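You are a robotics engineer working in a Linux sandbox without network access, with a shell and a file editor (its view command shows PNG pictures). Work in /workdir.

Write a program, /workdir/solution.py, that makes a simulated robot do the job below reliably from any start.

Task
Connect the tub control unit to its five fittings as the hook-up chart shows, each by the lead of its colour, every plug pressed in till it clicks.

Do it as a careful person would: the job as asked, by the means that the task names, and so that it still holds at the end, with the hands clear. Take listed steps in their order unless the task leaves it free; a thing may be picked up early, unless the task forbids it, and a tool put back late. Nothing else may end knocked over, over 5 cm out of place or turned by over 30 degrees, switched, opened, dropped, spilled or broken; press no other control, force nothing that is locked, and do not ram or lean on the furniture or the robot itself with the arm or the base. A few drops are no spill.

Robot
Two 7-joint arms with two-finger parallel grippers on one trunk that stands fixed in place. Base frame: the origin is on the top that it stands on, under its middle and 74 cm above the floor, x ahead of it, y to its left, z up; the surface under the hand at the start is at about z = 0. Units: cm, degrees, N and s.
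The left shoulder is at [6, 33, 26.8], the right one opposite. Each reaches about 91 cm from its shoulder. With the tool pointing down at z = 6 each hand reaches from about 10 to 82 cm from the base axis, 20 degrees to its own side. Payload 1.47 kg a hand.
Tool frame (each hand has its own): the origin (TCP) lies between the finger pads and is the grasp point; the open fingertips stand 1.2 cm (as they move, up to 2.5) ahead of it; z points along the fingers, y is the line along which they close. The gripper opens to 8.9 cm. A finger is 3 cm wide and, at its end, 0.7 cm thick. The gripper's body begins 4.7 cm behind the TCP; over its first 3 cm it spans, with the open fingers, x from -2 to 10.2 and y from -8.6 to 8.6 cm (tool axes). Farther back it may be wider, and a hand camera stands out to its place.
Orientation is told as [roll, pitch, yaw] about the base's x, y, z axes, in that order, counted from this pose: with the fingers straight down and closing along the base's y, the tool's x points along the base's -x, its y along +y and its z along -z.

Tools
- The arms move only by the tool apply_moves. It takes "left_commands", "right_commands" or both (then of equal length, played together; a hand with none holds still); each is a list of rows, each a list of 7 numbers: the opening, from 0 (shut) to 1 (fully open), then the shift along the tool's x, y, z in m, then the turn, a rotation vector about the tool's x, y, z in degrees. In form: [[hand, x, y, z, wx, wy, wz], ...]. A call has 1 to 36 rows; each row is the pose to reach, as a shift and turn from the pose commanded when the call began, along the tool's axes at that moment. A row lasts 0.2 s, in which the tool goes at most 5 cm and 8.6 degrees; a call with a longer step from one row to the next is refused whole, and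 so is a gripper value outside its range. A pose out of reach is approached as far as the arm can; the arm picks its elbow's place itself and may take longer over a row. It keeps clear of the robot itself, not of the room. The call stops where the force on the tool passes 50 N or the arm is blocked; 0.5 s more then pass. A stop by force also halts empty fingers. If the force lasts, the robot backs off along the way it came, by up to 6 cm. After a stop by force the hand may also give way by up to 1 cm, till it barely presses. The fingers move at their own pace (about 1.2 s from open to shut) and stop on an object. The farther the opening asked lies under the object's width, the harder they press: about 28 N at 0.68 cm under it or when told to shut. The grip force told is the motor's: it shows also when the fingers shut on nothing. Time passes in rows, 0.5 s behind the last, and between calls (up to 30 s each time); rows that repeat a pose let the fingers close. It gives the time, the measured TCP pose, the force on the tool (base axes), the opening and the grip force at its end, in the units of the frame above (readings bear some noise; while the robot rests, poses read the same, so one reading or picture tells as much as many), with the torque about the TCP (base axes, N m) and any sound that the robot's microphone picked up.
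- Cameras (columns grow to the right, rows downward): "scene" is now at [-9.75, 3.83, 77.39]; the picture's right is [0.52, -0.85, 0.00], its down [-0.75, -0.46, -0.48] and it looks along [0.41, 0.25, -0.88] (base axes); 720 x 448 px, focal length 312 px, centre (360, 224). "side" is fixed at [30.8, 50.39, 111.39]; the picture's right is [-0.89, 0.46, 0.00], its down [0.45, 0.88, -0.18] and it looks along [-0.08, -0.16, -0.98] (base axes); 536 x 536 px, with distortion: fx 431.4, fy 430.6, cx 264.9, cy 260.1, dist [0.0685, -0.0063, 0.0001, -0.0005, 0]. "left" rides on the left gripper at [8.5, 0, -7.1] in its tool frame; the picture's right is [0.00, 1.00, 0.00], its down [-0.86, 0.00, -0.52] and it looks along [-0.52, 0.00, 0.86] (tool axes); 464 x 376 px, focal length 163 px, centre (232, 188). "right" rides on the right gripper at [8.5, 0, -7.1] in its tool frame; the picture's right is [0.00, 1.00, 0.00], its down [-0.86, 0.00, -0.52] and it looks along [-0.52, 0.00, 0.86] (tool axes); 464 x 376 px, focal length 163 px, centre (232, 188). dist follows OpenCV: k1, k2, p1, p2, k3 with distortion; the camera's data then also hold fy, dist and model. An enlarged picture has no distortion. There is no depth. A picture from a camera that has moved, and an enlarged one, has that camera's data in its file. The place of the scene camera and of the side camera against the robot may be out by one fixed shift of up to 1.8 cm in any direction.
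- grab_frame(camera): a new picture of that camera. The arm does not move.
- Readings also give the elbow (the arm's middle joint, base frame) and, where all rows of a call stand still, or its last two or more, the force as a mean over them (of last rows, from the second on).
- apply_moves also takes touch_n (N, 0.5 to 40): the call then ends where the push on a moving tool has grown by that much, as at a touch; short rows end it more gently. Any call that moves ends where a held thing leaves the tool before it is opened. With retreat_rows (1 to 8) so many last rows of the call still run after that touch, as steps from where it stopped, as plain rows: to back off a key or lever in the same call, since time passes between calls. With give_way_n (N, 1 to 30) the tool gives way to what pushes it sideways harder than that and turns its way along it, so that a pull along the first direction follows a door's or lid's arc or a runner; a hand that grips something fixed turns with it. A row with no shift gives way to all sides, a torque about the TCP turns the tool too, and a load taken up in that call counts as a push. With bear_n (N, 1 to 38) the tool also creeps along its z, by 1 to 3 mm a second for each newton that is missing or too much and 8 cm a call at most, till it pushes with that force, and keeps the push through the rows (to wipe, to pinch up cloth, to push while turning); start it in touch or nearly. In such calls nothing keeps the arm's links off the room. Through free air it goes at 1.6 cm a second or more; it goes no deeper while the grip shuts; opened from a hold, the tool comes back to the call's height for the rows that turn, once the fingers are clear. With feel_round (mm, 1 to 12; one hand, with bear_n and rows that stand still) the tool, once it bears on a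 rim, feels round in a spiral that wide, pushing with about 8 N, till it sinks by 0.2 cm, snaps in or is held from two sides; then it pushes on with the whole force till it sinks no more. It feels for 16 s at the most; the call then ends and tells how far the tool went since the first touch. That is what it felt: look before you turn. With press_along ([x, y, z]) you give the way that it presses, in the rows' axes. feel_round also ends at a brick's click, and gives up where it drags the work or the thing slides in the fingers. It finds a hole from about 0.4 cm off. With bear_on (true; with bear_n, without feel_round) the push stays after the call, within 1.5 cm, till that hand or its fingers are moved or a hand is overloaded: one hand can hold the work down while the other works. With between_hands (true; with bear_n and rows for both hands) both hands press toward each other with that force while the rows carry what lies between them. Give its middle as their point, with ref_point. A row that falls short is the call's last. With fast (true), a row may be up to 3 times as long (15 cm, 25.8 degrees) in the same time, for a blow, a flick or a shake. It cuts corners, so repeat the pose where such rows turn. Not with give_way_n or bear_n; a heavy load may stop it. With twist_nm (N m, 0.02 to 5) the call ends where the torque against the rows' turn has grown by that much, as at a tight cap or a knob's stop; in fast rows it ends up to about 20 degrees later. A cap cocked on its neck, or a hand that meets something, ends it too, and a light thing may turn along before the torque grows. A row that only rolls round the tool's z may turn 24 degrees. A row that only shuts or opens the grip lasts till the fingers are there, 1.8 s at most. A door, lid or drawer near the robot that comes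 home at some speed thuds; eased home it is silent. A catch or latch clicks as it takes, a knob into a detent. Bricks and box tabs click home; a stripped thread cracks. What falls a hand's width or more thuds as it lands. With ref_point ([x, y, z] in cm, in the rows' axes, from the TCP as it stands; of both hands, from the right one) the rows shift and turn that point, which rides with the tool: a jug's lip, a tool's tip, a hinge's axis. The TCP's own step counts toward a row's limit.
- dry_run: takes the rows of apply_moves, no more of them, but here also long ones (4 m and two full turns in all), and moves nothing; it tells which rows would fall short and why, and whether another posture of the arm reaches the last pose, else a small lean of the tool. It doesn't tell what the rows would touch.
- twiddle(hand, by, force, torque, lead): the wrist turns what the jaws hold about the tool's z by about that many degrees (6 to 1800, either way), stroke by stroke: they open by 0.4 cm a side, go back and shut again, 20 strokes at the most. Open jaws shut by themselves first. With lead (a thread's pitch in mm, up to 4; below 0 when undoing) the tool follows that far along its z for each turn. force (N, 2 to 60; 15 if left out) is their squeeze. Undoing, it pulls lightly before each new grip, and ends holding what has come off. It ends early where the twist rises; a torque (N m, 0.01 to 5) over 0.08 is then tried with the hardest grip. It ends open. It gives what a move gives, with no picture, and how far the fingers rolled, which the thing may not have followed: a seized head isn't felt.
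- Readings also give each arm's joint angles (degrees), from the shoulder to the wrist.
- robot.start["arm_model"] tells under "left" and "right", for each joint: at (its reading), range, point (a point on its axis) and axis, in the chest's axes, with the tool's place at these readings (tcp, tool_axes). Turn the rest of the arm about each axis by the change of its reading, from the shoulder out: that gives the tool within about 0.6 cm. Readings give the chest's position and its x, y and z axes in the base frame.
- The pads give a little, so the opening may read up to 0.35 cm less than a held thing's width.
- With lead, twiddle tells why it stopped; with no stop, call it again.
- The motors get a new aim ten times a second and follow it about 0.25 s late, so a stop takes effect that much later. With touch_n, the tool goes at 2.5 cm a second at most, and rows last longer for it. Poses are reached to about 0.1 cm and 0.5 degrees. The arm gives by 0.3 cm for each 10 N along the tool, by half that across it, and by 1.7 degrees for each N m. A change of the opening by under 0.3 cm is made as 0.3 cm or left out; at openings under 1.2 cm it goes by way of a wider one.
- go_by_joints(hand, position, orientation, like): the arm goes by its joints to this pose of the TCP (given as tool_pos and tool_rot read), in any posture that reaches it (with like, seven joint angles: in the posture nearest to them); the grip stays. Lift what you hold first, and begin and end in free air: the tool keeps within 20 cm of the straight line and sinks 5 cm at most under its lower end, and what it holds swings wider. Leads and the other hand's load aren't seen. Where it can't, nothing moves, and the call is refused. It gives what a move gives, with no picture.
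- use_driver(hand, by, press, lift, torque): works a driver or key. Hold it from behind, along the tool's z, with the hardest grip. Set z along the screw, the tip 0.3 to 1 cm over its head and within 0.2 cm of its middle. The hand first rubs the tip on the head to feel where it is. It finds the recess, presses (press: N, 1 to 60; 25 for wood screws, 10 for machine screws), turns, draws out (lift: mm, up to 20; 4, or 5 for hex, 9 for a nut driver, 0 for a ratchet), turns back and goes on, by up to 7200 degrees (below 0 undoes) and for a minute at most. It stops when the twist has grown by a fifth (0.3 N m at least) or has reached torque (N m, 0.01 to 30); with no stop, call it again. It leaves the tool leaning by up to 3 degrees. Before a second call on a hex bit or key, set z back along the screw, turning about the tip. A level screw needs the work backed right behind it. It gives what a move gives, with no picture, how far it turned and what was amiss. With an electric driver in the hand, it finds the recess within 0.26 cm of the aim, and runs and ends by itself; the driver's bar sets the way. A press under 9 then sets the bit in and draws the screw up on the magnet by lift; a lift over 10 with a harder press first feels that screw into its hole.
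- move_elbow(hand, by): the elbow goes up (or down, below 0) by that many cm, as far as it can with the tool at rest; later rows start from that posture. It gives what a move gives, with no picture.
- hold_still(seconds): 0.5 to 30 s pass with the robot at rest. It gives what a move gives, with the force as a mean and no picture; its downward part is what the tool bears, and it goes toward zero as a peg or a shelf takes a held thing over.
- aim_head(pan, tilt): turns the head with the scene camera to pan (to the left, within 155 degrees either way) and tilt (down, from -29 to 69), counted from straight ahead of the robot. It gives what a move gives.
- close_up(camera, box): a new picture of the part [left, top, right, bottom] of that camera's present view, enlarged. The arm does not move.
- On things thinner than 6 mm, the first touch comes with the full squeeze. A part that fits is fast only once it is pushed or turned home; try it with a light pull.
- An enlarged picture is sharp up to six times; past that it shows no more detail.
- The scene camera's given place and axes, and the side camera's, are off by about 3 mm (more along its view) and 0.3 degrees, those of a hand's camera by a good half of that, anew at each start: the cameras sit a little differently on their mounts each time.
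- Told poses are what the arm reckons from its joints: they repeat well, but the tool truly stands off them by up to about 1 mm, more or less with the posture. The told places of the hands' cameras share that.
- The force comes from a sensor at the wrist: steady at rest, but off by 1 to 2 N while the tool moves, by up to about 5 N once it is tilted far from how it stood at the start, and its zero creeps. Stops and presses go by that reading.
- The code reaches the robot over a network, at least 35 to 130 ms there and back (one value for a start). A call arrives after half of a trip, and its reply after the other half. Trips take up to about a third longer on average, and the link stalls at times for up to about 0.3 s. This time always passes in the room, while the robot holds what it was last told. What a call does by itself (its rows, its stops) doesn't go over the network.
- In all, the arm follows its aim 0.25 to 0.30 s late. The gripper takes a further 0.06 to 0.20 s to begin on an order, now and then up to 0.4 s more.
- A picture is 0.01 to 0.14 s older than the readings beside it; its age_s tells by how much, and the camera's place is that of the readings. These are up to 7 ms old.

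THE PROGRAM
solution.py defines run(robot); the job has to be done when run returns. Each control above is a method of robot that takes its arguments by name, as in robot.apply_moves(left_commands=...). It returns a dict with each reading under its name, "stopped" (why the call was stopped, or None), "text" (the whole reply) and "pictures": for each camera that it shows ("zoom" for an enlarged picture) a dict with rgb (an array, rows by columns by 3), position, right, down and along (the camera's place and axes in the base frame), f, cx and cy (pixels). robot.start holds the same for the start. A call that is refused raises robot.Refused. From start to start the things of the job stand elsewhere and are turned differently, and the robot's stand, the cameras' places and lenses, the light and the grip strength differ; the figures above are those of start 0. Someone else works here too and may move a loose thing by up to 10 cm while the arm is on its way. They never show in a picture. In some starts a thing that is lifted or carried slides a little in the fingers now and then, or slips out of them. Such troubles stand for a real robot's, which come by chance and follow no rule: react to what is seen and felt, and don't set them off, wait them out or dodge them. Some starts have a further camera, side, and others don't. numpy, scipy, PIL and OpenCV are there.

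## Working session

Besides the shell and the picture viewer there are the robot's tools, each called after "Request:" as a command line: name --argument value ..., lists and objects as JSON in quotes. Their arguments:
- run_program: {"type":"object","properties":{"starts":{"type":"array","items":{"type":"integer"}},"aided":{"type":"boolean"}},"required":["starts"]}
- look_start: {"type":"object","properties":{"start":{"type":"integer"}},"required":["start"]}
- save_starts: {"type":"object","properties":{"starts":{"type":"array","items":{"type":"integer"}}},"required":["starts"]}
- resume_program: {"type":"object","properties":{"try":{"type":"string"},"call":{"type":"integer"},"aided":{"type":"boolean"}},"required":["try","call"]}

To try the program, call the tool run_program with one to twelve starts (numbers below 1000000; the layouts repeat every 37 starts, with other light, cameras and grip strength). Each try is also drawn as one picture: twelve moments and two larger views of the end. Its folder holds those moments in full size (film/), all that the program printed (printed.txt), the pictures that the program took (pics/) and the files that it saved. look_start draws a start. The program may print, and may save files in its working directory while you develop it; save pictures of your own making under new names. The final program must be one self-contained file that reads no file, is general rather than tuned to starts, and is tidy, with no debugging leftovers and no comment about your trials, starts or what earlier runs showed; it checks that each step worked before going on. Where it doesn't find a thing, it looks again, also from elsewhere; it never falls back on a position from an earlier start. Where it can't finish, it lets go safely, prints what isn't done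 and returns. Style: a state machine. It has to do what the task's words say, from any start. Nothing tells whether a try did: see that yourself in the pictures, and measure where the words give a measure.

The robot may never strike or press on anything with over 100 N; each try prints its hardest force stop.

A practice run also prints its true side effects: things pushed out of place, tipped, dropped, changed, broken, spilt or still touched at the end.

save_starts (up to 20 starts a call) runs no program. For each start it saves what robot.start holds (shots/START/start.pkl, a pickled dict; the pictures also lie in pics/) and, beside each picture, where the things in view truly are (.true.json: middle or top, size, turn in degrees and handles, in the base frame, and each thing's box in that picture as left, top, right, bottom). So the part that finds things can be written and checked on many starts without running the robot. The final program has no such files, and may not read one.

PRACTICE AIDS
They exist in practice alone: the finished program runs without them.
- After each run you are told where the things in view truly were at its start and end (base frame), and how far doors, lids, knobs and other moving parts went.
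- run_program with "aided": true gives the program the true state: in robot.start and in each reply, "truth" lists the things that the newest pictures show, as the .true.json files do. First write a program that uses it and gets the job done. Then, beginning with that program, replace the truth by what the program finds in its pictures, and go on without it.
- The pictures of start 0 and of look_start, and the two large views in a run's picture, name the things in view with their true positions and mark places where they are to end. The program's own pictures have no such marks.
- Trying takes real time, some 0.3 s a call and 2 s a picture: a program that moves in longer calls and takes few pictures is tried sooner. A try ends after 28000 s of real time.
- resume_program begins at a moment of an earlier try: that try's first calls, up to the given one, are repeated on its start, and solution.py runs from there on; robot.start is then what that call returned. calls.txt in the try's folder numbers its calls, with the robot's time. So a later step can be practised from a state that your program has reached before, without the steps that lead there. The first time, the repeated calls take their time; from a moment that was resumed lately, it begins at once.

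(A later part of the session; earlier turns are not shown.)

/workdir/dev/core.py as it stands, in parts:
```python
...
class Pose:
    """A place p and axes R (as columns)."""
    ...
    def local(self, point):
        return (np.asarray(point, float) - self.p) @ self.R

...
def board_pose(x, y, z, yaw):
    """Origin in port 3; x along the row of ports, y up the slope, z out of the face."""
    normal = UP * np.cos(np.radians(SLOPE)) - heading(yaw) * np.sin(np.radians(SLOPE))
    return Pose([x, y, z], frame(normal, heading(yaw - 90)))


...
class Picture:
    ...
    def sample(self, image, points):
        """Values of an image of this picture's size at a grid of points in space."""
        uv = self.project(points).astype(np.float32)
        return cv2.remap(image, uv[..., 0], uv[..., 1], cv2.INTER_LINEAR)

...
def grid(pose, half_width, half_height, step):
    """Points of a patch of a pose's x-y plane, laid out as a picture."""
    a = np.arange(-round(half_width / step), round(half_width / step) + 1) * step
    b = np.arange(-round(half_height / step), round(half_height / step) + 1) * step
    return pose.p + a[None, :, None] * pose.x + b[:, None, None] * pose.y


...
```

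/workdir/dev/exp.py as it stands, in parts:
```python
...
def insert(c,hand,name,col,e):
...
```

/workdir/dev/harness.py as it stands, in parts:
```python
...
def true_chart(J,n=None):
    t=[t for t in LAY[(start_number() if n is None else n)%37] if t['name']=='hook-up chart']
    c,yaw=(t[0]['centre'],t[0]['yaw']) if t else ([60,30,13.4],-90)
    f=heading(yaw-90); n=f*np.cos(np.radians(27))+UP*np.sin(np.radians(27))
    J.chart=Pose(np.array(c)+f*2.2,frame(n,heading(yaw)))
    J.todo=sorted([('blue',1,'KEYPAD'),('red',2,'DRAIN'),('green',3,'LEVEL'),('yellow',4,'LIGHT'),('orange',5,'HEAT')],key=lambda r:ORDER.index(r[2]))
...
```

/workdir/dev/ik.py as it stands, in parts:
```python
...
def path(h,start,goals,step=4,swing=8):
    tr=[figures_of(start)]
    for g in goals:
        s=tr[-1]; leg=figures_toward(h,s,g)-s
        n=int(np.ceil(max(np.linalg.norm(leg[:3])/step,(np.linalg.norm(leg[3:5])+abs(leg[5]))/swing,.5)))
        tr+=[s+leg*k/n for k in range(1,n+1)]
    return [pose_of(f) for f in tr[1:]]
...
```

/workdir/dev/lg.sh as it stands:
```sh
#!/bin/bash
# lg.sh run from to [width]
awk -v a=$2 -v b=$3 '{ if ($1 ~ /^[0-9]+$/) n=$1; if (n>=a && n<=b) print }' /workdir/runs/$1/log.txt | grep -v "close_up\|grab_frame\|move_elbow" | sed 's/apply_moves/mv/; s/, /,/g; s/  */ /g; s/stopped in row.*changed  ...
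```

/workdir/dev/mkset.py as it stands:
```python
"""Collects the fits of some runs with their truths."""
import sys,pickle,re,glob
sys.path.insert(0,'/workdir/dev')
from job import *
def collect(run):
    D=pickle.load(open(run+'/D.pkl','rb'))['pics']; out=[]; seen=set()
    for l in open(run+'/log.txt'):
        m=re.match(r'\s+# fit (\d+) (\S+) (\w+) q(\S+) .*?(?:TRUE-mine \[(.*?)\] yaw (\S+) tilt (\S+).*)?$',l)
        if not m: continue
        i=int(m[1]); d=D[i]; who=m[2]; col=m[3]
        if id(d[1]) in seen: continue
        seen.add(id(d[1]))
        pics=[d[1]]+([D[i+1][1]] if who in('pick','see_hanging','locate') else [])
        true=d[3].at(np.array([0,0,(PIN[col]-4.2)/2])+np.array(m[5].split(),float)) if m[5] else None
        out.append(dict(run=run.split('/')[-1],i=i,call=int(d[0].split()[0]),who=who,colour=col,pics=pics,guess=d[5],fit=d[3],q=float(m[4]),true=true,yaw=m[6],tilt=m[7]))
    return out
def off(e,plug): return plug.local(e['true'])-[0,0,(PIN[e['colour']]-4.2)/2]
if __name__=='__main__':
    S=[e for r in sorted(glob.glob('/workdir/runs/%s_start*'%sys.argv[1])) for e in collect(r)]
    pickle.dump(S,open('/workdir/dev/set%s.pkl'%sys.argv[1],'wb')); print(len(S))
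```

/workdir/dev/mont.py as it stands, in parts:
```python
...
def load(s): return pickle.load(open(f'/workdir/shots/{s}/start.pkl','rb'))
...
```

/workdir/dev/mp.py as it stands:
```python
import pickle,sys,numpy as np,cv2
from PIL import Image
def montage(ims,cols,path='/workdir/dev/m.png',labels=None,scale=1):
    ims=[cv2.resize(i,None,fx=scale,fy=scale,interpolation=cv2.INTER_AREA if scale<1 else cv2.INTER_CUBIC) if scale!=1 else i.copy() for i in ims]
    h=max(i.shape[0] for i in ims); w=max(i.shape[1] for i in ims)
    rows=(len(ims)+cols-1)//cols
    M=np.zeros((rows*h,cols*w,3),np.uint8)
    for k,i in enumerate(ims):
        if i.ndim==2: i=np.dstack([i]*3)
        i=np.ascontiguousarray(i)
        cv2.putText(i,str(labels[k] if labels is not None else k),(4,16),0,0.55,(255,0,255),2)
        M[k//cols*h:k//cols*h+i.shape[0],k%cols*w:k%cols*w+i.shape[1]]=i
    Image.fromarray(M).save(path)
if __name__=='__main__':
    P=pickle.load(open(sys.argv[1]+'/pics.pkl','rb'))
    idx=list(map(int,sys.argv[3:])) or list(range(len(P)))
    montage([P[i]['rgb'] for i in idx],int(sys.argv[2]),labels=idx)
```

```bash
cd /workdir; dev/lg.sh 028_start17 372 432 230 | grep -v "has_slid.*d \[.*\(-0.9\|-1.0\)" | cut -c1-210
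```

```text
 # fit 81 see_hanging orange q0.89 mid [35.65 -6.03 13.2 ] ax [-0.11 -0.2 -0.97] wide -75 d [-0.01 -0.18 -0.4 ] [-9. -2. 31.] TRUE-mine [0.03 0.09 0.03] yaw 72.0 tilt 13 (mine 13)
374 mv t693.7 | r n11 p[39.11,-8.93,15.36] F[0.4,-1.2,-0.3] w4.96 q[34,13,-14,116,30,81,56] stops so far: 1
375 mv t695.5 | r n6 p[36.31,-6.01,15.09] F[0.4,-1.2,0.1] w4.96 q[36,11,-12,120,33,77,58] stops so far: 1
376 mv t697.2 | r n2 p[36.32,-6.01,15.08] F[0.4,-1.3,0.2] w1.48 q[36,11,-12,120,33,77,58] stops so far: 1
 # [377 t697 r2584] plug_port orange
378 mv t700.9 | l n13 p[34.61,5.16,29.42] F[0.5,0.1,0.2] w1.48 q[33,6,-5,102,27,102,40] | r n13 p[36.28,-14.47,29.39] F[0.3,-1.4,-0.3] w1.48 q[28,-15,-18,126,32,87,59] stops so far: 1
381 mv t704.6 | l n7 p[34.5,19.41,29.31] F[0.4,0.8,0.3] w1.48 q[24,-3,-12,112,17,108,27] | r n7 p[36.36,-0.24,29.43] F[0.7,-1.0,-0.2] w1.48 q[35,-6,-7,119,40,76,70] stops so far: 1
384 mv t709.3 | l n12 p[18.44,20.94,17.54] F[0.6,-0.3,-0.3] w1.48 q[42,-30,1,153,1,87,14] | r n12 p[28.87,2.69,20.36] F[0.5,-1.2,-0.6] w1.48 q[40,-11,0,140,50,55,69] stops so far: 1
387 mv t712.0 | l n6 p[17.91,20.92,12.22] F[1.1,-0.6,-0.2] w1.48 q[43,-35,7,164,0,72,23] stops so far: 1
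388 mv t713.6 | l n5 p[18.07,20.87,11.89] F[0.6,-0.5,-0.0] w1.48 q[43,-35,7,165,0,71,23] stops so far: 1
389 mv t715.9 | l n15 p[18.81,20.88,10.37] F[1.3,-0.2,-0.7] w1.48 q[42,-31,7,166,-1,66,22] stops so far: 1 TOUCH
390 hold_still t717.0 stops so far: 1
391 mv t718.1 | l n3 p[18.84,20.91,10.33] F[-3.2,-0.6,6.2] w1.48 q[42,-31,7,165,-1,66,22] stops so far: 1
392 mv t719.3 | l n3 p[18.99,20.93,9.97] F[-2.4,-0.4,5.0] w1.48 q[42,-30,7,166,-2,65,22] stops so far: 1
393 mv t720.5 | l n3 p[19.14,20.91,9.72] F[-4.8,-0.0,9.2] w1.48 q[42,-29,7,165,-2,65,22] stops so far: 1
394 mv t721.7 | l n3 p[19.19,20.9,9.6] F[-9.1,1.7,17.4] w1.48 q[42,-28,7,165,-2,64,22] stops so far: 1
395 mv t722.8 | l n3 p[19.34,20.9,9.27] F[-8.9,0.8,16.0] w1.48 q[41,-28,7,166,-2,63,22] stops so far: 1
396 mv t724.0 | l n3 p[19.44,20.92,9.08] F[-8.2,0.3,15.9] w1.48 q[41,-27,7,166,-2,63,22] stops so far: 1
397 mv t725.2 | l n3 p[19.43,20.9,8.99] F[-9.9,0.4,19.0] w1.48 q[41,-27,7,166,-2,62,22] stops so far: 1
398 mv t726.4 | l n3 p[19.47,20.89,8.91] F[-11.3,1.9,24.6] w1.48 q[41,-27,7,166,-2,62,22] stops so far: 1
399 mv t727.5 | l n3 p[19.49,20.91,8.88] F[-14.3,-0.6,28.3] w1.48 q[41,-27,7,166,-2,62,22] stops so far: 1
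400 mv t728.7 | l n3 p[19.5,20.89,8.86] F[-17.0,1.5,33.3] w1.48 q[41,-26,7,166,-2,62,22] stops so far: 1
401 mv t729.9 | l n3 p[19.65,20.87,8.53] F[-14.5,-1.9,28.6] w1.48 q[41,-26,7,166,-2,61,22] stops so far: 1
402 mv t731.1 | l n3 p[19.66,20.87,8.51] F[-16.9,0.8,36.1] w1.48 q[41,-26,7,166,-2,61,22] stops so far: 1
403 mv t732.2 | l n3 p[19.62,20.92,8.53] F[1.9,-4.1,3.0] w1.48 q[41,-27,7,166,-2,61,22] stops so far: 1
404 mv t735.2 | l n12 p[17.46,21.15,12.6] F[0.7,-0.5,-0.1] w1.48 q[43,-37,8,165,0,73,23] stops so far: 1
405 mv t736.8 | l n5 p[18.4,20.87,17.51] F[0.6,0.2,0.2] w1.48 q[41,-30,2,152,1,87,14] stops so far: 1
 # SETBACK the plug did not click
 # [405 t737 r2818] recover orange
 # [405 t737 r2818] plug_port orange
406 mv t738.0 | l n3 p[18.4,20.88,17.5] F[0.7,0.0,0.0] w1.48 q[41,-30,2,153,1,87,14] | r n3 p[28.89,2.69,20.38] F[0.5,-1.2,-0.5] w1.48 q[40,-11,0,140,50,55,69] stops so far: 1
 # SETBACK the plug has slid in the fingers
 # [408 t738 r2826] recover orange
 # [408 t738 r2826] let_hang orange
409 mv t742.0 | l n12 p[34.62,19.56,29.47] F[0.6,0.4,0.4] w1.48 q[26,-3,-14,112,17,107,26] | r n12 p[36.33,-0.28,29.38] F[0.4,-1.3,-0.6] w1.48 q[34,-6,-6,120,41,76,70] stops so far: 1
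410 mv t744.0 | l n7 p[34.54,5.13,29.38] F[0.5,0.0,0.1] w1.48 q[33,6,-6,102,27,102,40] | r n7 p[36.36,-14.43,29.32] F[0.6,-1.6,-0.4] w1.48 q[25,-14,-15,126,32,87,58] stops so far: 1
411 mv t748.2 | l n18 p[35.92,-2.18,27.53] F[0.6,0.2,0.0] w1.48 q[36,16,-2,93,30,99,46] | r n18 p[43.6,-17.84,45.95] F[-0.2,0.4,0.0] w1.48 q[27,-17,4,99,-15,90,65] stops so far: 1
412 mv t749.7 | l n2 p[35.91,-2.18,27.53] F[0.5,0.2,0.1] w4.96 q[36,16,-2,93,30,99,46] stops so far: 1
413 mv t751.3 | l n5 p[34.48,5.68,32.47] F[0.5,0.6,0.5] w4.96 q[31,5,-5,98,27,107,42] stops so far: 1
415 hold_still t762.7 stops so far: 1
 # [415 t763 r2926] take orange
416 mv t767.5 | l n21 p[37.16,-3.12,30.62] F[0.1,-0.5,-0.3] w8.88 q[36,-19,4,135,44,42,108] stops so far: 1
421 mv t772.0 | l n16 p[46.57,-11.86,27.79] F[0.2,0.0,0.2] w8.88 q[31,32,3,72,37,88,71] stops so far: 1
 # fit 98 see_hanging orange q0.94 mid [ 39.67 -16.25 17.17] ax [ 0.27 0.39 -0.88] wide -140 d [-0.03 0.11 -0.31] [27. 6. 10.] TRUE-mine [ 0.06 0.05 -0.06] yaw 154.0 tilt 28 (mine 28)
426 mv t774.8 | l n10 p[42.8,-12.59,26.97] F[0.3,-0.2,-0.2] w4.96 q[46,20,-1,86,17,74,94] left: row 6 (row 6: the arm would meet the other arm; short by 0.6 cm and 4.0 degrees) stops so far: 1
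427 hold_still t775.8 stops so far: 1
 # SETBACK a pose was out of reach
 # [427 t776 r2972] recover orange
428 mv t776.6 | l n5 p[42.89,-12.45,27.96] F[0.3,-0.2,0.1] w4.96 q[46,20,-1,84,16,75,94] left: row 1 (row 1: the arm would meet the other arm; short by 2.0 cm and 0.0 degrees) stops so far: 1
429 hold_still t777.6 stops so far: 1
 # [429 t778 r2980] take orange
430 mv t781.0 | l n14 p[37.02,-3.22,30.7] F[-0.0,-0.6,-0.3] w8.88 q[48,-20,-6,136,39,40,111] stops so far: 1
```

```bash
cd /workdir; cat > dev/press.py <<'E'
import sys,re,glob,numpy as np
sys.path.insert(0,'/workdir/dev')
from job import *
B=board_pose(20.55,30,5.4,0)
NAME={'red':(2,'DRAIN'),'blue':(1,'KEYPAD'),'green':(3,'LEVEL'),'orange':(5,'HEAT'),'yellow':(4,'LIGHT')}
for r in sorted(sum((glob.glob('/workdir/runs/'+a+'*') for a in sys.argv[1:]),[])):
    st=None; seq=[]
    def flush():
        global seq
        if seq: print(r.split('/')[-1][4:].ljust(8),st[0][5:8],st[1][:3],' '.join(seq))
        seq=[]
    on=False
    for l in open(r+'/log.txt'):
        m=re.match(r'\s+# \[.*\] (\w+) ?(\w*)',l)
        if m: flush(); st=(m[1],m[2]); on=False; F0=None; continue
        if not st or st[0] not in('plug_port','plug_fitting'): continue
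        m=re.match(r'\d+ apply_moves \S+ \| (\w) n(\d+) p(\[.*?\]) F(\[.*?\]) w(\S+) q\[.*?\]([^|]*)$',l)
        if not m: continue
        p,F=np.array(eval(m[3])),np.array(eval(m[4]))
        name=NAME[st[1]][st[0]=='plug_fitting']; S=Pose(B.at([*SOCKETS[name],0]),B.R)
        h=S.local(p)[2]-3.37
        if float(m[5])>2: on=False; continue
        if m[2]=='5' and h<PIN[st[1]]+0.8 and not seq: on=True; F0=F; continue
        if on:
            f=(F-F0)@S.R
            seq.append('%.1f:%.0f'%(h,f[2])+('/%.0f'%np.hypot(*f[:2]) if np.hypot(*f[:2])>4 else '')+('R' if m[2]=='10' else '')+('*' if 'heard' in m[6] else ''))
    flush()
E
python3 dev/press.py 028 | sort -k3,3 -k2,2 | cut -c1-200
```

```text
start1   fit blu 0.9:0 0.9:2 0.9:5 0.9:6 0.8:9 0.5:7 0.5:8 0.5:12 0.5:13 0.4:14 0.4:16 0.2:17 -0.1:15* -0.1:10 -0.1:8 -0.1:6/5 -0.1:5/4
start4   fit blu 0.9:0 0.9:2 0.9:5 0.6:4 0.6:6 0.6:8 0.5:9 0.5:11 0.4:13 0.4:14 0.0:12* 0.0:8 0.0:6 0.0:5
start0   por blu 1.1:0 1.0:6 0.8:9 0.6:7 0.6:12 0.5:16 0.2:16 -0.0:15* -0.0:-1
start1   por blu 1.0:1 0.9:5 0.6:6 0.6:6 0.5:12 0.4:17 0.1:16* 0.0:-9
start4   por blu 1.2:-0 1.1:3 1.0:7 0.8:5 0.7:10 0.6:14 0.5:18 0.1:15* 0.1:-5
start7   por blu 0.9:-0 0.9:5 0.7:5 0.5:7 0.5:12 0.3:15 -0.0:12* -0.0:-4
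start10  fit blu 1.1:-0 0.4:7R 0.4:4 0.4:6 0.4:7 0.3:9 0.3:11 0.3:13 0.3:15 0.3:16 0.3:18 -0.1:16* -0.1:10/5 -0.1:7/5 -0.1:6/4 -0.1:4/6
start12  fit blu 1.0:0 1.0:2 0.9:5 0.8:6 0.8:8 0.8:9 0.5:8 0.5:9 0.5:12 0.5:13 0.4:14 0.4:17 0.4:18 -0.1:18* -0.1:9/6 -0.1:7/6 -0.1:6/4 -0.1:4/5
start13  fit blu 1.0:-0 1.0:2 1.0:4 0.9:5 0.8:6 0.6:5 0.6:7 0.5:9 0.4:11 0.4:12 0.4:14 0.4:16 -0.1:13* -0.1:9/4 -0.1:6 -0.1:5 -0.1:4
start17  fit blu 1.1:-0 0.4:8R 0.4:7 0.4:10/5 0.4:10 0.4:13 0.4:15 0.4:17 -0.0:14* -0.0:10 -0.0:7/5 -0.0:4/6
start10  por blu 0.8:-3 0.8:3 0.6:4 0.5:8 0.4:13 0.1:8* 0.1:-3
start12  por blu 1.3:0 0.6:5R 0.6:8 0.5:13 0.4:17 0.0:12* 0.0:-2
start13  por blu 1.5:0 0.8:6R 0.8:6 0.7:11 0.6:18 0.5:21 0.5:29 0.4:32 0.2:32* 0.2:-2/6
start17  por blu 1.0:-1 0.9:3 0.7:4 0.6:6 0.5:13 0.4:16 0.1:14* 0.0:-5
start0   fit gre 1.8:-3 1.9:4 1.6:5 1.3:5 1.2:9 1.0:13/5 0.8:15 0.7:15 0.4:14 0.3:14 0.0:14* 0.0:8 0.0:4/4
start1   fit gre 1.8:0 1.8:4 1.5:5 1.2:5 1.1:10 1.0:14/5 0.7:14 0.5:15 0.4:15 0.2:14 0.1:16 -0.1:17* -0.1:9 -0.1:5/5
start4   fit gre 1.7:-4 1.7:3 1.5:4 1.3:7 1.1:12/4 0.9:12 0.8:12 0.5:12 0.4:12 0.2:12* 0.2:8 0.2:3
start7   fit gre 2.7:-0 1.2:4R 1.2:6 1.1:11/5 1.1:14/4 0.7:14 0.6:14 0.3:14 0.2:14 0.0:14* 0.0:8 0.0:6 -0.0:2/5
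start4   por gre 1.9:-2 1.7:5 1.4:3 1.1:9 0.8:13 0.6:12 0.5:12 0.2:12 0.1:12* 0.1:1
start7   por gre 1.7:-2 1.7:7 1.3:6 1.1:9 0.9:18 0.8:23 0.4:18 0.3:17 -0.0:17* 0.0:-2
start10  fit gre 1.0:-1 1.0:4 1.0:8 0.8:10 0.7:9 0.4:9 0.3:9 0.1:10 -0.0:9* -0.0:5
start12  fit gre 1.7:-3 1.8:3 1.5:4 1.2:5 1.1:9 1.0:13 0.7:12 0.5:13 0.3:12 0.1:12* 0.1:7 0.1:4
start13  fit gre 1.9:-0 1.9:5 1.5:5 1.3:6 1.2:10 1.1:14 1.0:18/5 0.5:13 0.4:13 0.2:13* 0.2:8 0.2:3
start17  fit gre 2.0:-0 2.0:6 1.5:5 1.3:7 1.3:11 1.2:16/4 1.1:20/5 0.6:15 0.4:15 0.2:15* 0.2:8 0.2:5
start10  por gre 1.7:-3 1.6:4 1.3:4 1.0:10 0.7:12 0.5:11 0.3:11 0.1:11* 0.1:1
start12  por gre 1.9:-0 1.8:5 1.3:4 1.2:9 1.0:17 0.5:14 0.4:14 0.1:12* 0.1:1
start13  por gre 2.0:-2 1.9:7 1.5:6 1.2:10 1.1:17 0.8:16 0.6:16 0.4:16 0.1:16* 0.1:1
start17  por gre 1.9:-1 1.7:6 1.3:5 1.1:10 1.0:18 0.6:16 0.4:16 0.1:16 -0.0:16* -0.0:1
start0   fit ora 3.0:1 1.5:7R 1.5:4 1.3:6 1.2:11/5 1.0:15/4 1.0:19/5 0.5:16 0.4:16 0.1:17 -0.0:16* -0.0:7 -0.0:5 -0.0:3
start1   fit ora 1.8:0 1.8:7 1.8:12 1.8:19/6 1.0:9 1.0:15 0.4:11 0.2:11 0.0:10* 0.0:6 0.0:2
start0   por ora 1.8:-3 1.8:6 1.4:7 1.2:11 0.8:14 0.5:11 0.4:11 0.1:10* 0.1:-1
start1   por ora 1.7:0 1.5:4 1.2:4 1.0:10 0.7:12 0.4:12 0.3:11 0.2:16 0.2:23 0.1:26 -0.1:29* 0.1:6 0.1:1
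start17  por ora 1.9:-1 1.8:7 1.4:6 1.1:11 1.0:20 0.6:19 0.4:18 0.4:22 0.3:27 0.2:32 0.2:38 -0.2:32 -0.2:40 -0.1:2/4 4.5:-0 8.5:0
start0   fit red 0.9:5 0.5:8R 0.5:3 0.5:5 0.5:7 0.5:9 0.5:11 0.5:12 0.5:14 0.5:16 0.4:17 0.1:16* 0.1:10/6 0.1:8/5 0.1:7 0.1:4/5
start1   fit red 0.7:1 0.7:4 0.7:5 0.7:6 0.6:6 0.5:7 0.4:9 0.2:8 0.1:9* 0.1:6 0.1:4
start4   fit red 0.7:3 0.7:4 0.6:6 0.5:8 0.5:9 0.4:10 0.4:12 0.1:11* 0.1:7 0.1:5 0.1:5
start7   fit red 0.7:3 0.7:5 0.7:7/4 0.3:6 0.3:7 0.2:8 0.0:9 -0.1:9* -0.1:6 -0.1:4
start0   por red 0.6:-5 0.6:3 0.6:7 0.3:9 0.1:9* 0.1:-1
start1   por red 0.6:-2 0.6:4 0.5:6 0.4:9 0.1:9 -0.0:11* -0.0:3
start4   por red 0.8:1 0.8:4 0.7:11 0.6:13 0.5:18 0.4:22 0.1:17* 0.1:1
start7   por red 0.8:-1 0.5:7R 0.5:15 0.4:18 0.1:16* 0.1:1
start10  fit red 0.7:1 0.7:3 0.6:6 0.5:6 0.4:7 0.4:8 0.3:10 0.2:9 -0.0:10* -0.0:7 -0.0:5 -0.1:4
start12  fit red 0.7:3 0.5:5 0.5:6 0.5:7 0.4:9 0.3:10 0.2:10 -0.0:10* -0.0:7 -0.0:5 -0.0:5
start17  fit red 0.8:1 0.3:8R 0.3:3 0.3:5 0.3:6 0.3:9 0.3:11/5 0.3:12/4 0.1:11* 0.1:8 0.1:6 0.1:4/6
start10  por red 0.5:-4 0.5:5 0.5:9 0.3:13 0.1:12 -0.0:12* -0.0:3
start12  por red 0.7:-4 0.6:7R 0.6:9 0.5:15 0.4:14 0.1:13* 0.1:1
start13  por red 0.9:-1 0.9:7 0.7:7 0.6:10 0.4:13 0.3:12* 0.3:1
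start17  por red 0.8:1 0.5:7R 0.5:9 0.5:16 0.5:19 0.1:16* 0.1:1
```

```bash
cd /workdir; ls runs/028_start17 runs/028_start17/film; sed -n 395,404p runs/028_start17/calls.txt | cut -c1-300; python3 - <<'E'
import sys,pickle
sys.path.insert(0,'dev')
from mkset import *
from mp import montage
ims=[];lab=[]
for s in (0,1,17,13):
    D=pickle.load(open('runs/028_start%d/D.pkl'%s,'rb'))['pics']
    for d in D:
        if d[0].startswith('board') and (s<2 and d[0][6] in 'go' or s>2 and d[0][6]=='g'): ims.append(d[1].rgb); lab.append('%d %s'%(s,d[0]))
montage(ims,3,labels=lab,scale=1.15)
E
```

```text
runs/028_start17:
D.pkl
calls.txt
ck
film
film.png
log.txt
pics
printed.txt
solution.py

runs/028_start17/film:
00_0s.png
01_28s.png
02_64s.png
03_99s.png
04_127s.png
05_201s.png
06_250s.png
07_359s.png
08_460s.png
09_569s.png
10_781s.png
11_830s.png
395 722.8 s apply_moves
396 724.0 s apply_moves
397 725.2 s apply_moves
398 726.4 s apply_moves
399 727.5 s apply_moves
400 728.7 s apply_moves
401 729.9 s apply_moves
402 731.1 s apply_moves
403 732.2 s apply_moves
404 735.2 s apply_moves
```

View /workdir/dev/m.png

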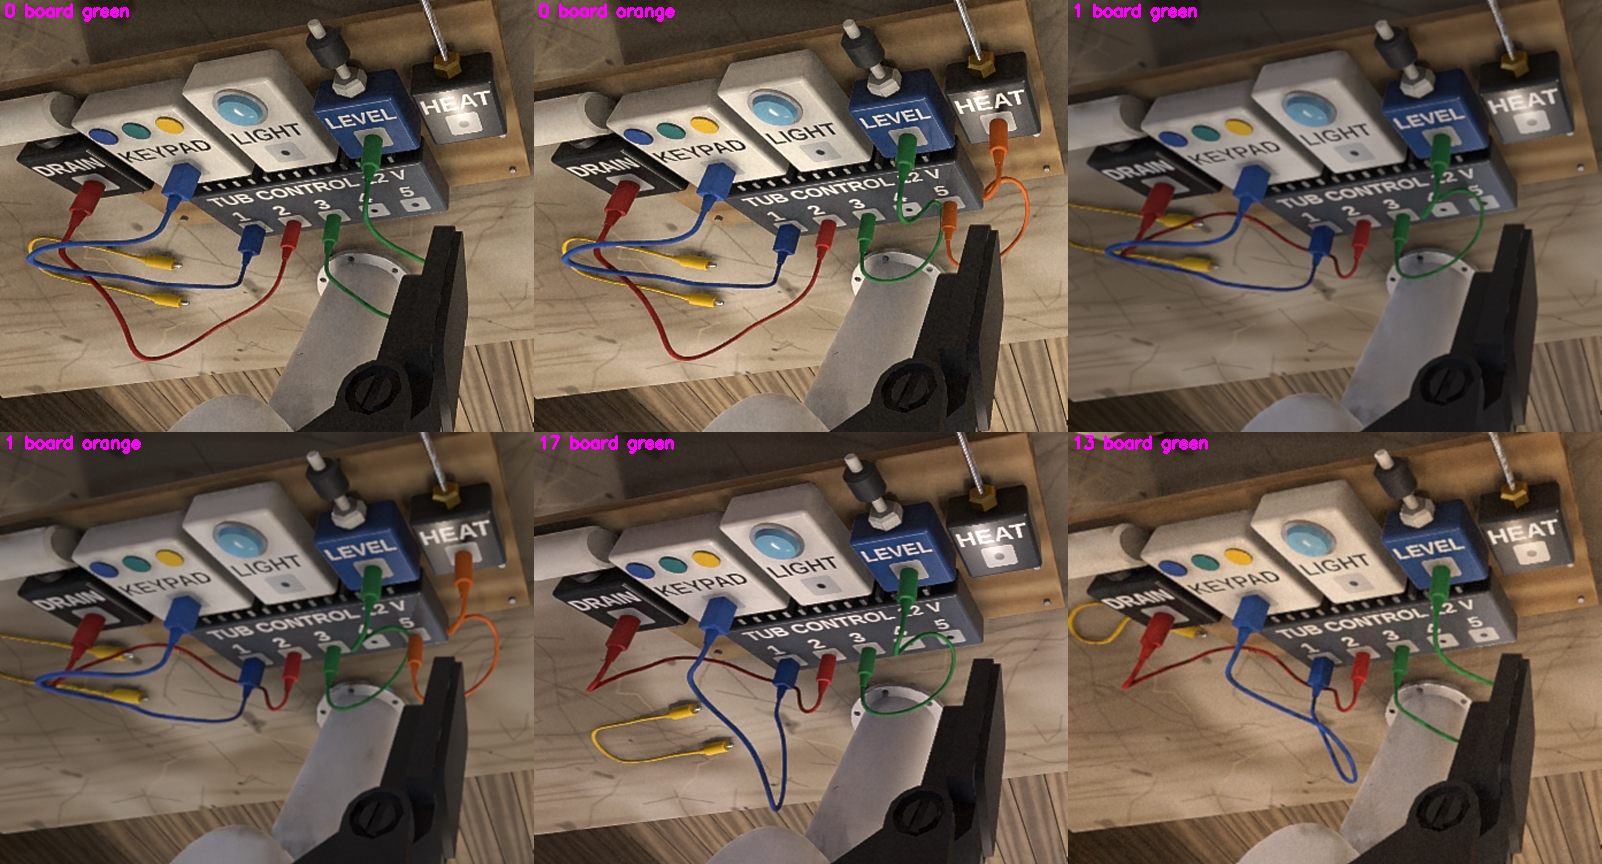

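```bash
cd /workdir; ls runs/028_start17/pics | tail -75 | grep png | tr '\n' ' '; python3 - <<'E'
import sys,pickle
sys.path.insert(0,'dev')
from mkset import *
from mp import montage
ims=[];lab=[]
for s,calls in ((17,(385,386,407,408)),(1,range(500,535)),(0,range(385,400))):
    D=pickle.load(open('runs/028_start%d/D.pkl'%s,'rb'))['pics']; seen=set()
    for d in D:
        if d[0][0]!='b' and int(d[0].split()[0]) in calls and 'has' in d[0] and id(d[1]) not in seen:
            seen.add(id(d[1])); ims.append(d[1].rgb); lab.append('%d %s'%(s,d[0]))
montage(ims[:9],3,labels=lab,scale=1.15)
E
```

```text
465_zoom.png 466_zoom.png 468_left.png 469_zoom.png 470_zoom.png 471_zoom.png 477_left.png 479_zoom.png 480_zoom.png 481_zoom.png 483_left.png 484_zoom.png 485_zoom.png 486_zoom.png 492_left.png 493_zoom.png 494_zoom.png 495_zoom.png 497_left.png 498_zoom.png 499_zoom.png 500_zoom.png 506_left.png 507_zoom.png 508_zoom.png 509_zoom.png 511_left.png 512_zoom.png 513_zoom.png 514_zoom.png 520_left.png 521_zoom.png 522_zoom.png 523_zoom.png 526_left.png 527_zoom.png 528_zoom.png 529_zoom.png 
```

View /workdir/dev/m.png

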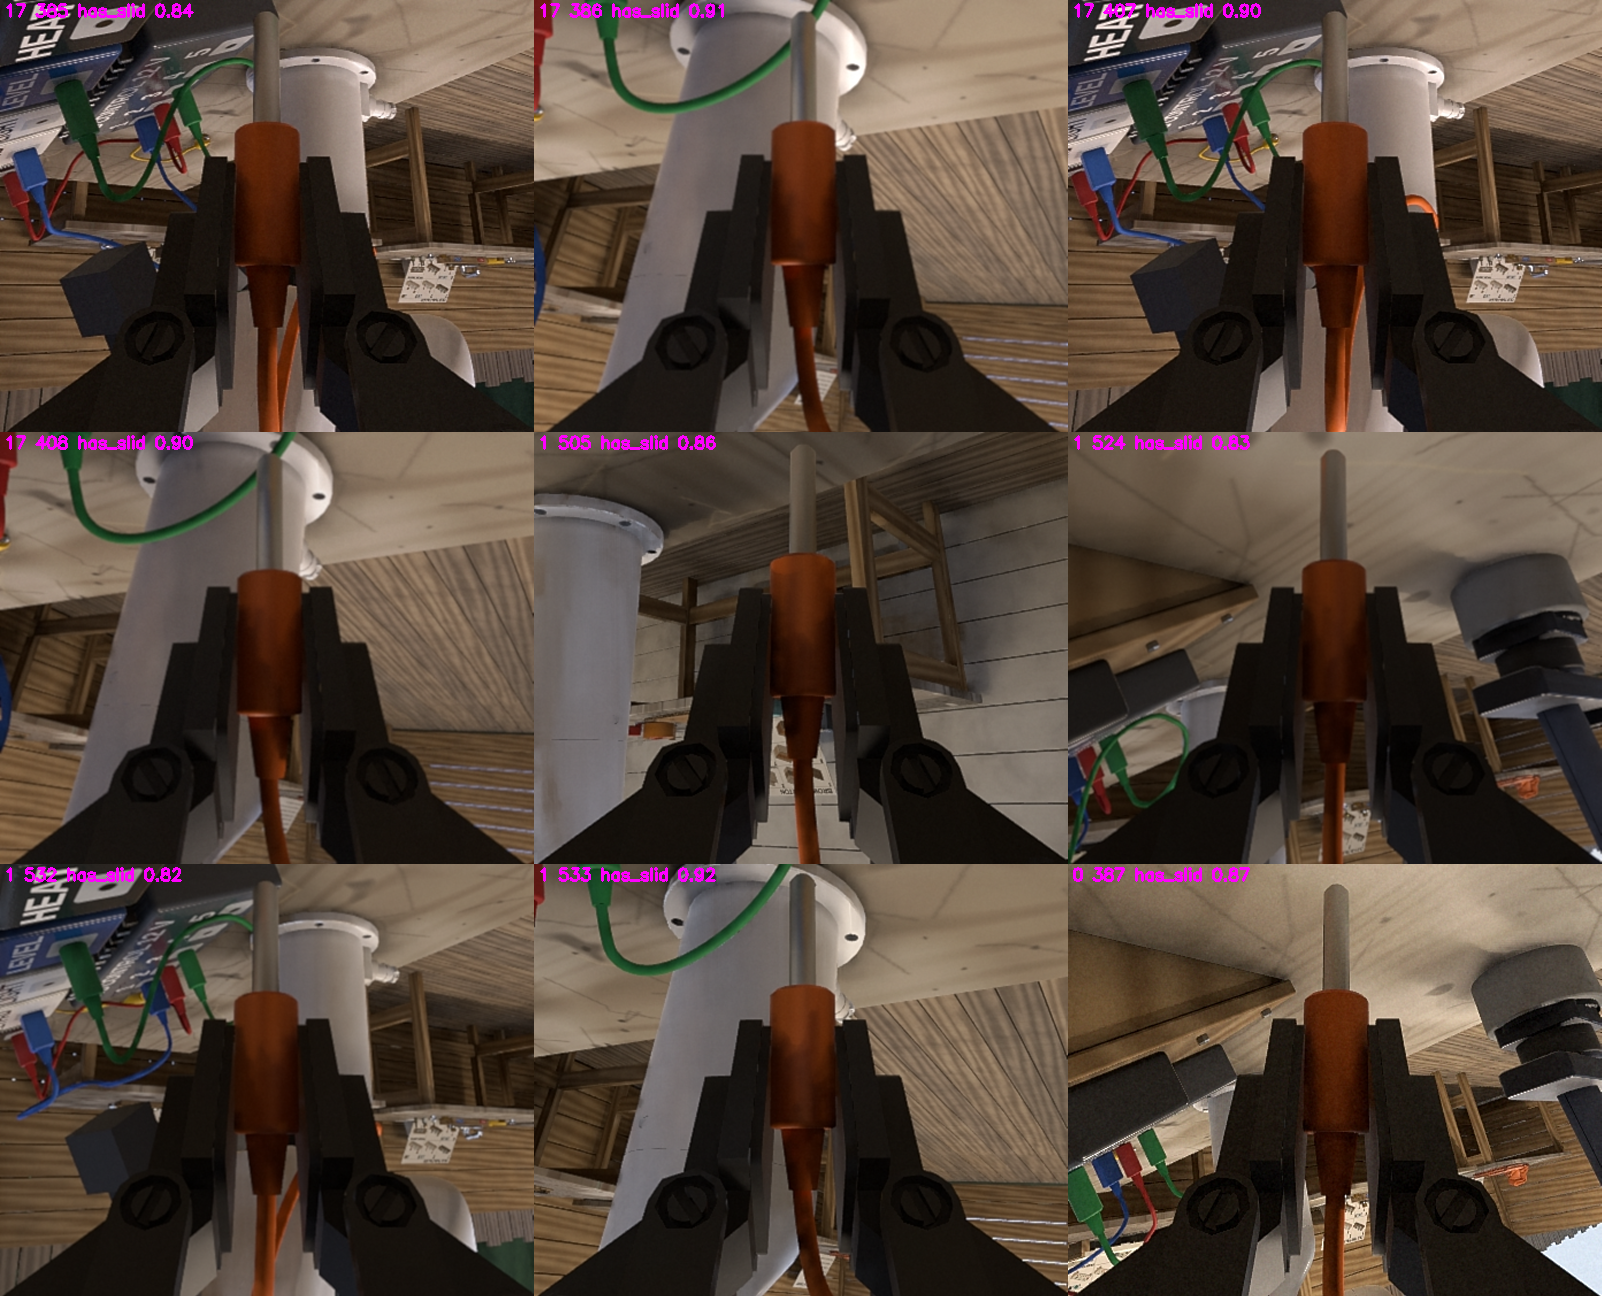

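View /workdir/runs/028_start17/film/11_830s.png

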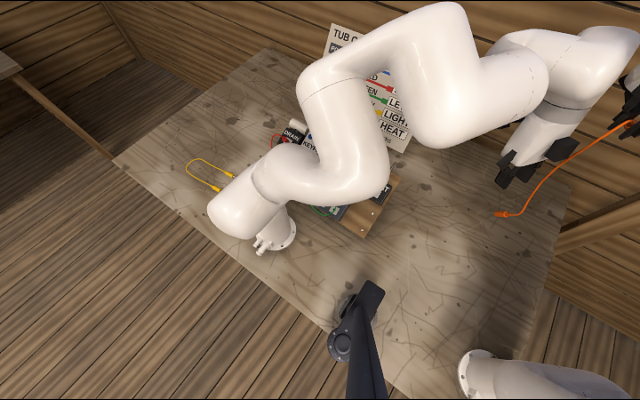

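```bash
cd /workdir; python3 - <<'E'
import sys,pickle
sys.path.insert(0,'dev')
from mkset import *
from mp import montage
ims=[];lab=[]
for s in (0,1,4,7,10,12,13,17):
    D=pickle.load(open('runs/028_start%d/D.pkl'%s,'rb'))
    ims.append(D['chart'].rgb); lab.append(s)
montage(ims,4,labels=lab,scale=0.9)
LAY=pickle.load(open('dev/layouts.pkl','rb'))
for n in range(37):
    t=[t for t in LAY[n] if t['name']=='hook-up chart']
    if t: print(n,{k:v for k,v in t[0].items() if k in('centre','yaw','size')},end='; ')
E
```

```text
0 {'centre': [60.0, 30.8, 13.4], 'size': [42.0, 18.0, 26.8], 'yaw': -97.0}; 1 {'centre': [56.9, 17.0, 13.4], 'size': [42.0, 18.0, 26.8], 'yaw': -101.0}; 2 {'centre': [57.8, 30.8, 13.4], 'size': [42.0, 18.0, 26.8], 'yaw': -103.0}; 4 {'centre': [55.2, 27.0, 13.4], 'size': [42.0, 18.0, 26.8], 'yaw': -95.0}; 5 {'centre': [53.9, 32.8, 13.4], 'size': [42.0, 18.0, 26.8], 'yaw': -91.0}; 6 {'centre': [60.2, 28.8, 13.4], 'size': [42.0, 18.0, 26.8], 'yaw': -108.0}; 7 {'centre': [57.2, 29.8, 13.4], 'size': [42.0, 18.0, 26.8], 'yaw': -81.0}; 8 {'centre': [65.7, 16.7, 13.4], 'size': [42.0, 18.0, 26.8], 'yaw': -92.0}; 9 {'centre': [55.9, 19.5, 13.4], 'size': [42.0, 18.0, 26.8], 'yaw': -92.0}; 11 {'centre': [62.3, 21.8, 13.4], 'size': [42.0, 18.0, 26.8], 'yaw': -99.0}; 12 {'centre': [57.2, 18.5, 13.4], 'size': [42.0, 18.0, 26.8], 'yaw': -78.0}; 13 {'centre': [54.6, 30.8, 13.4], 'size': [42.0, 18.0, 26.8], 'yaw': -84.0}; 14 {'centre': [59.7, 29.1, 13.4], 'size': [42.0, 18.0, 26.8], 'yaw': -71.0}; 15 {'centre': [57.4, 32.0, 13.4], 'size': [42.0, 18.0, 26.8], 'yaw': -107.0}; 16 {'centre': [59.3, 22.1, 13.4], 'size': [42.0, 18.0, 26.8], 'yaw': -81.0}; 17 {'centre': [63.7, 35.8, 13.4], 'size': [42.0, 18.0, 26.8], 'yaw': -88.0}; 18 {'centre': [62.8, 25.5, 13.4], 'size':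 [42.0, 18.0, 26.8], 'yaw': -96.0}; 19 {'centre': [60.0, 29.1, 13.4], 'size': [42.0, 18.0, 26.8], 'yaw': -82.0}; 20 {'centre': [57.4, 31.7, 13.4], 'size': [42.0, 18.0, 26.8], 'yaw': -75.0}; 21 {'centre': [58.2, 22.7, 13.4], 'size': [42.0, 18.0, 26.8], 'yaw': -81.0}; 22 {'centre': [62.5, 20.0, 13.4], 'size': [42.0, 18.0, 26.8], 'yaw': -95.0}; 24 {'centre': [64.3, 20.9, 13.4], 'size': [42.0, 18.0, 26.8], 'yaw': -84.0}; 25 {'centre': [59.6, 19.6, 13.4], 'size': [42.0, 18.0, 26.8], 'yaw': -100.0}; 26 {'centre': [63.1, 21.3, 13.4], 'size': [42.0, 18.0, 26.8], 'yaw': -96.0}; 29 {'centre': [57.4, 18.7, 13.4], 'size': [42.0, 18.0, 26.8], 'yaw': -77.0}; 30 {'centre': [58.8, 20.2, 13.4], 'size': [42.0, 18.0, 26.8], 'yaw': -84.0}; 31 {'centre': [59.7, 24.9, 13.4], 'size': [42.0, 18.0, 26.8], 'yaw': -84.0}; 32 {'centre': [63.1, 42.3, 13.4], 'size': [42.0, 18.0, 26.8], 'yaw': -94.0}; 33 {'centre': [59.0, 22.6, 13.4], 'size': [42.0, 18.0, 26.8], 'yaw': -87.0}; 34 {'centre': [59.1, 16.7, 13.4], 'size': [42.0, 18.0, 26.8], 'yaw': -109.0}; 35 {'centre': [53.4, 32.8, 13.4], 'size': [42.0, 18.0, 26.8], 'yaw': -92.0}; 36 {'centre': [63.3, 22.1, 13.4], 'size': [42.0, 18.0, 26.8], 'yaw': -96.0}; 
```

View /workdir/dev/m.png

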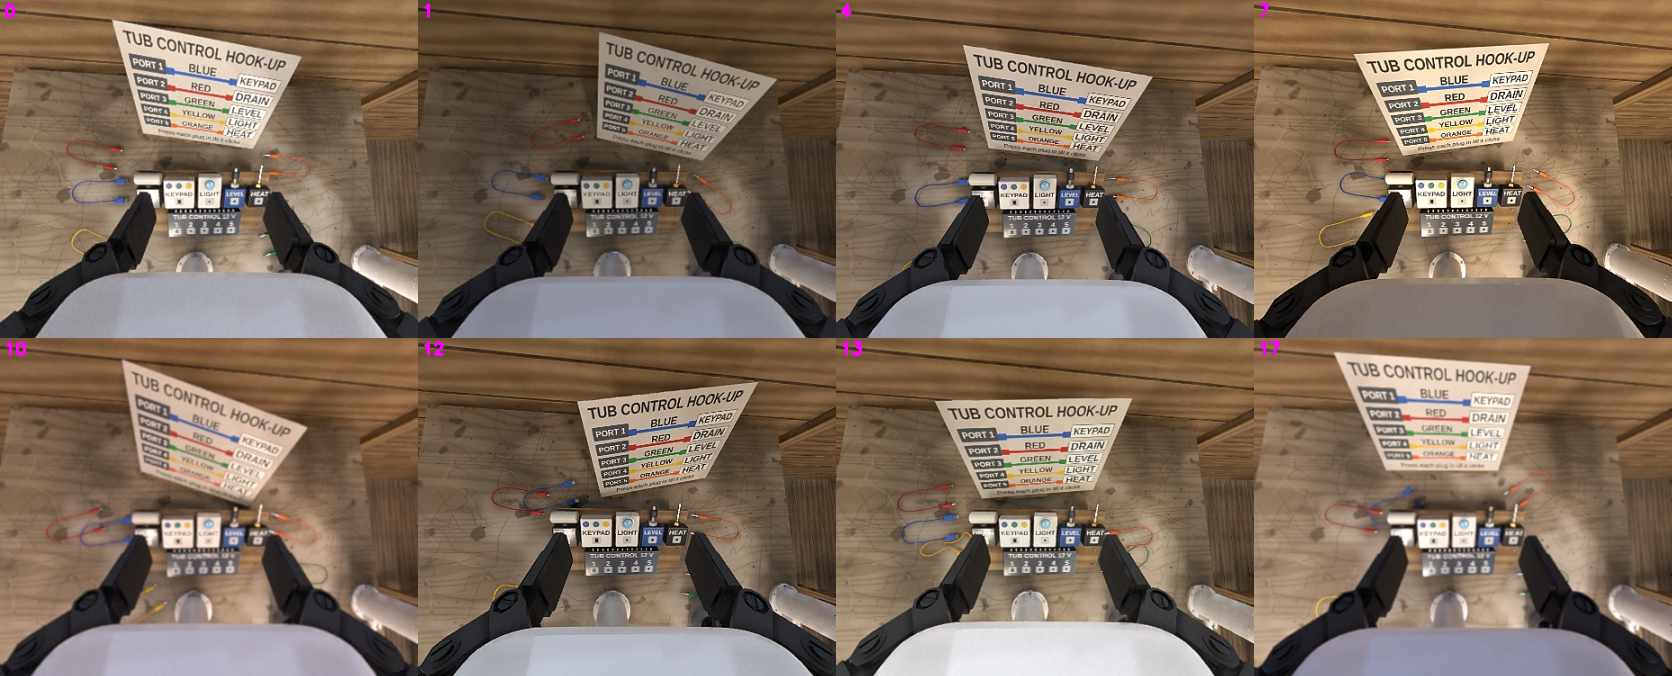

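```bash
cd /workdir; python3 - <<'E'
import sys,pickle,types
sys.path.insert(0,'dev')
from harness import *
from mp import montage
ims=[];lab=[]
for s in (0,7,13,17):
    D=pickle.load(open('runs/028_start%d/D.pkl'%s,'rb'))
    J=types.SimpleNamespace(); true_chart(J,s)
    p=D['chart']
    im=p.sample(p.rgb,grid(J.chart,24,18,0.06))[::-1].copy()
    for x in range(-24,25,4): cv2.line(im,(int((x+24)/.06),0),(int((x+24)/.06),12),(255,0,0),1+2*(x==0))
    for y in range(-18,19,2): cv2.line(im,(0,int((y+18)/.06)),(12,int((y+18)/.06)),(255,0,0),1+2*(y==0))
    ims.append(im); lab.append(s)
montage(ims,2,labels=lab)
E
```

```text
(no output)
```

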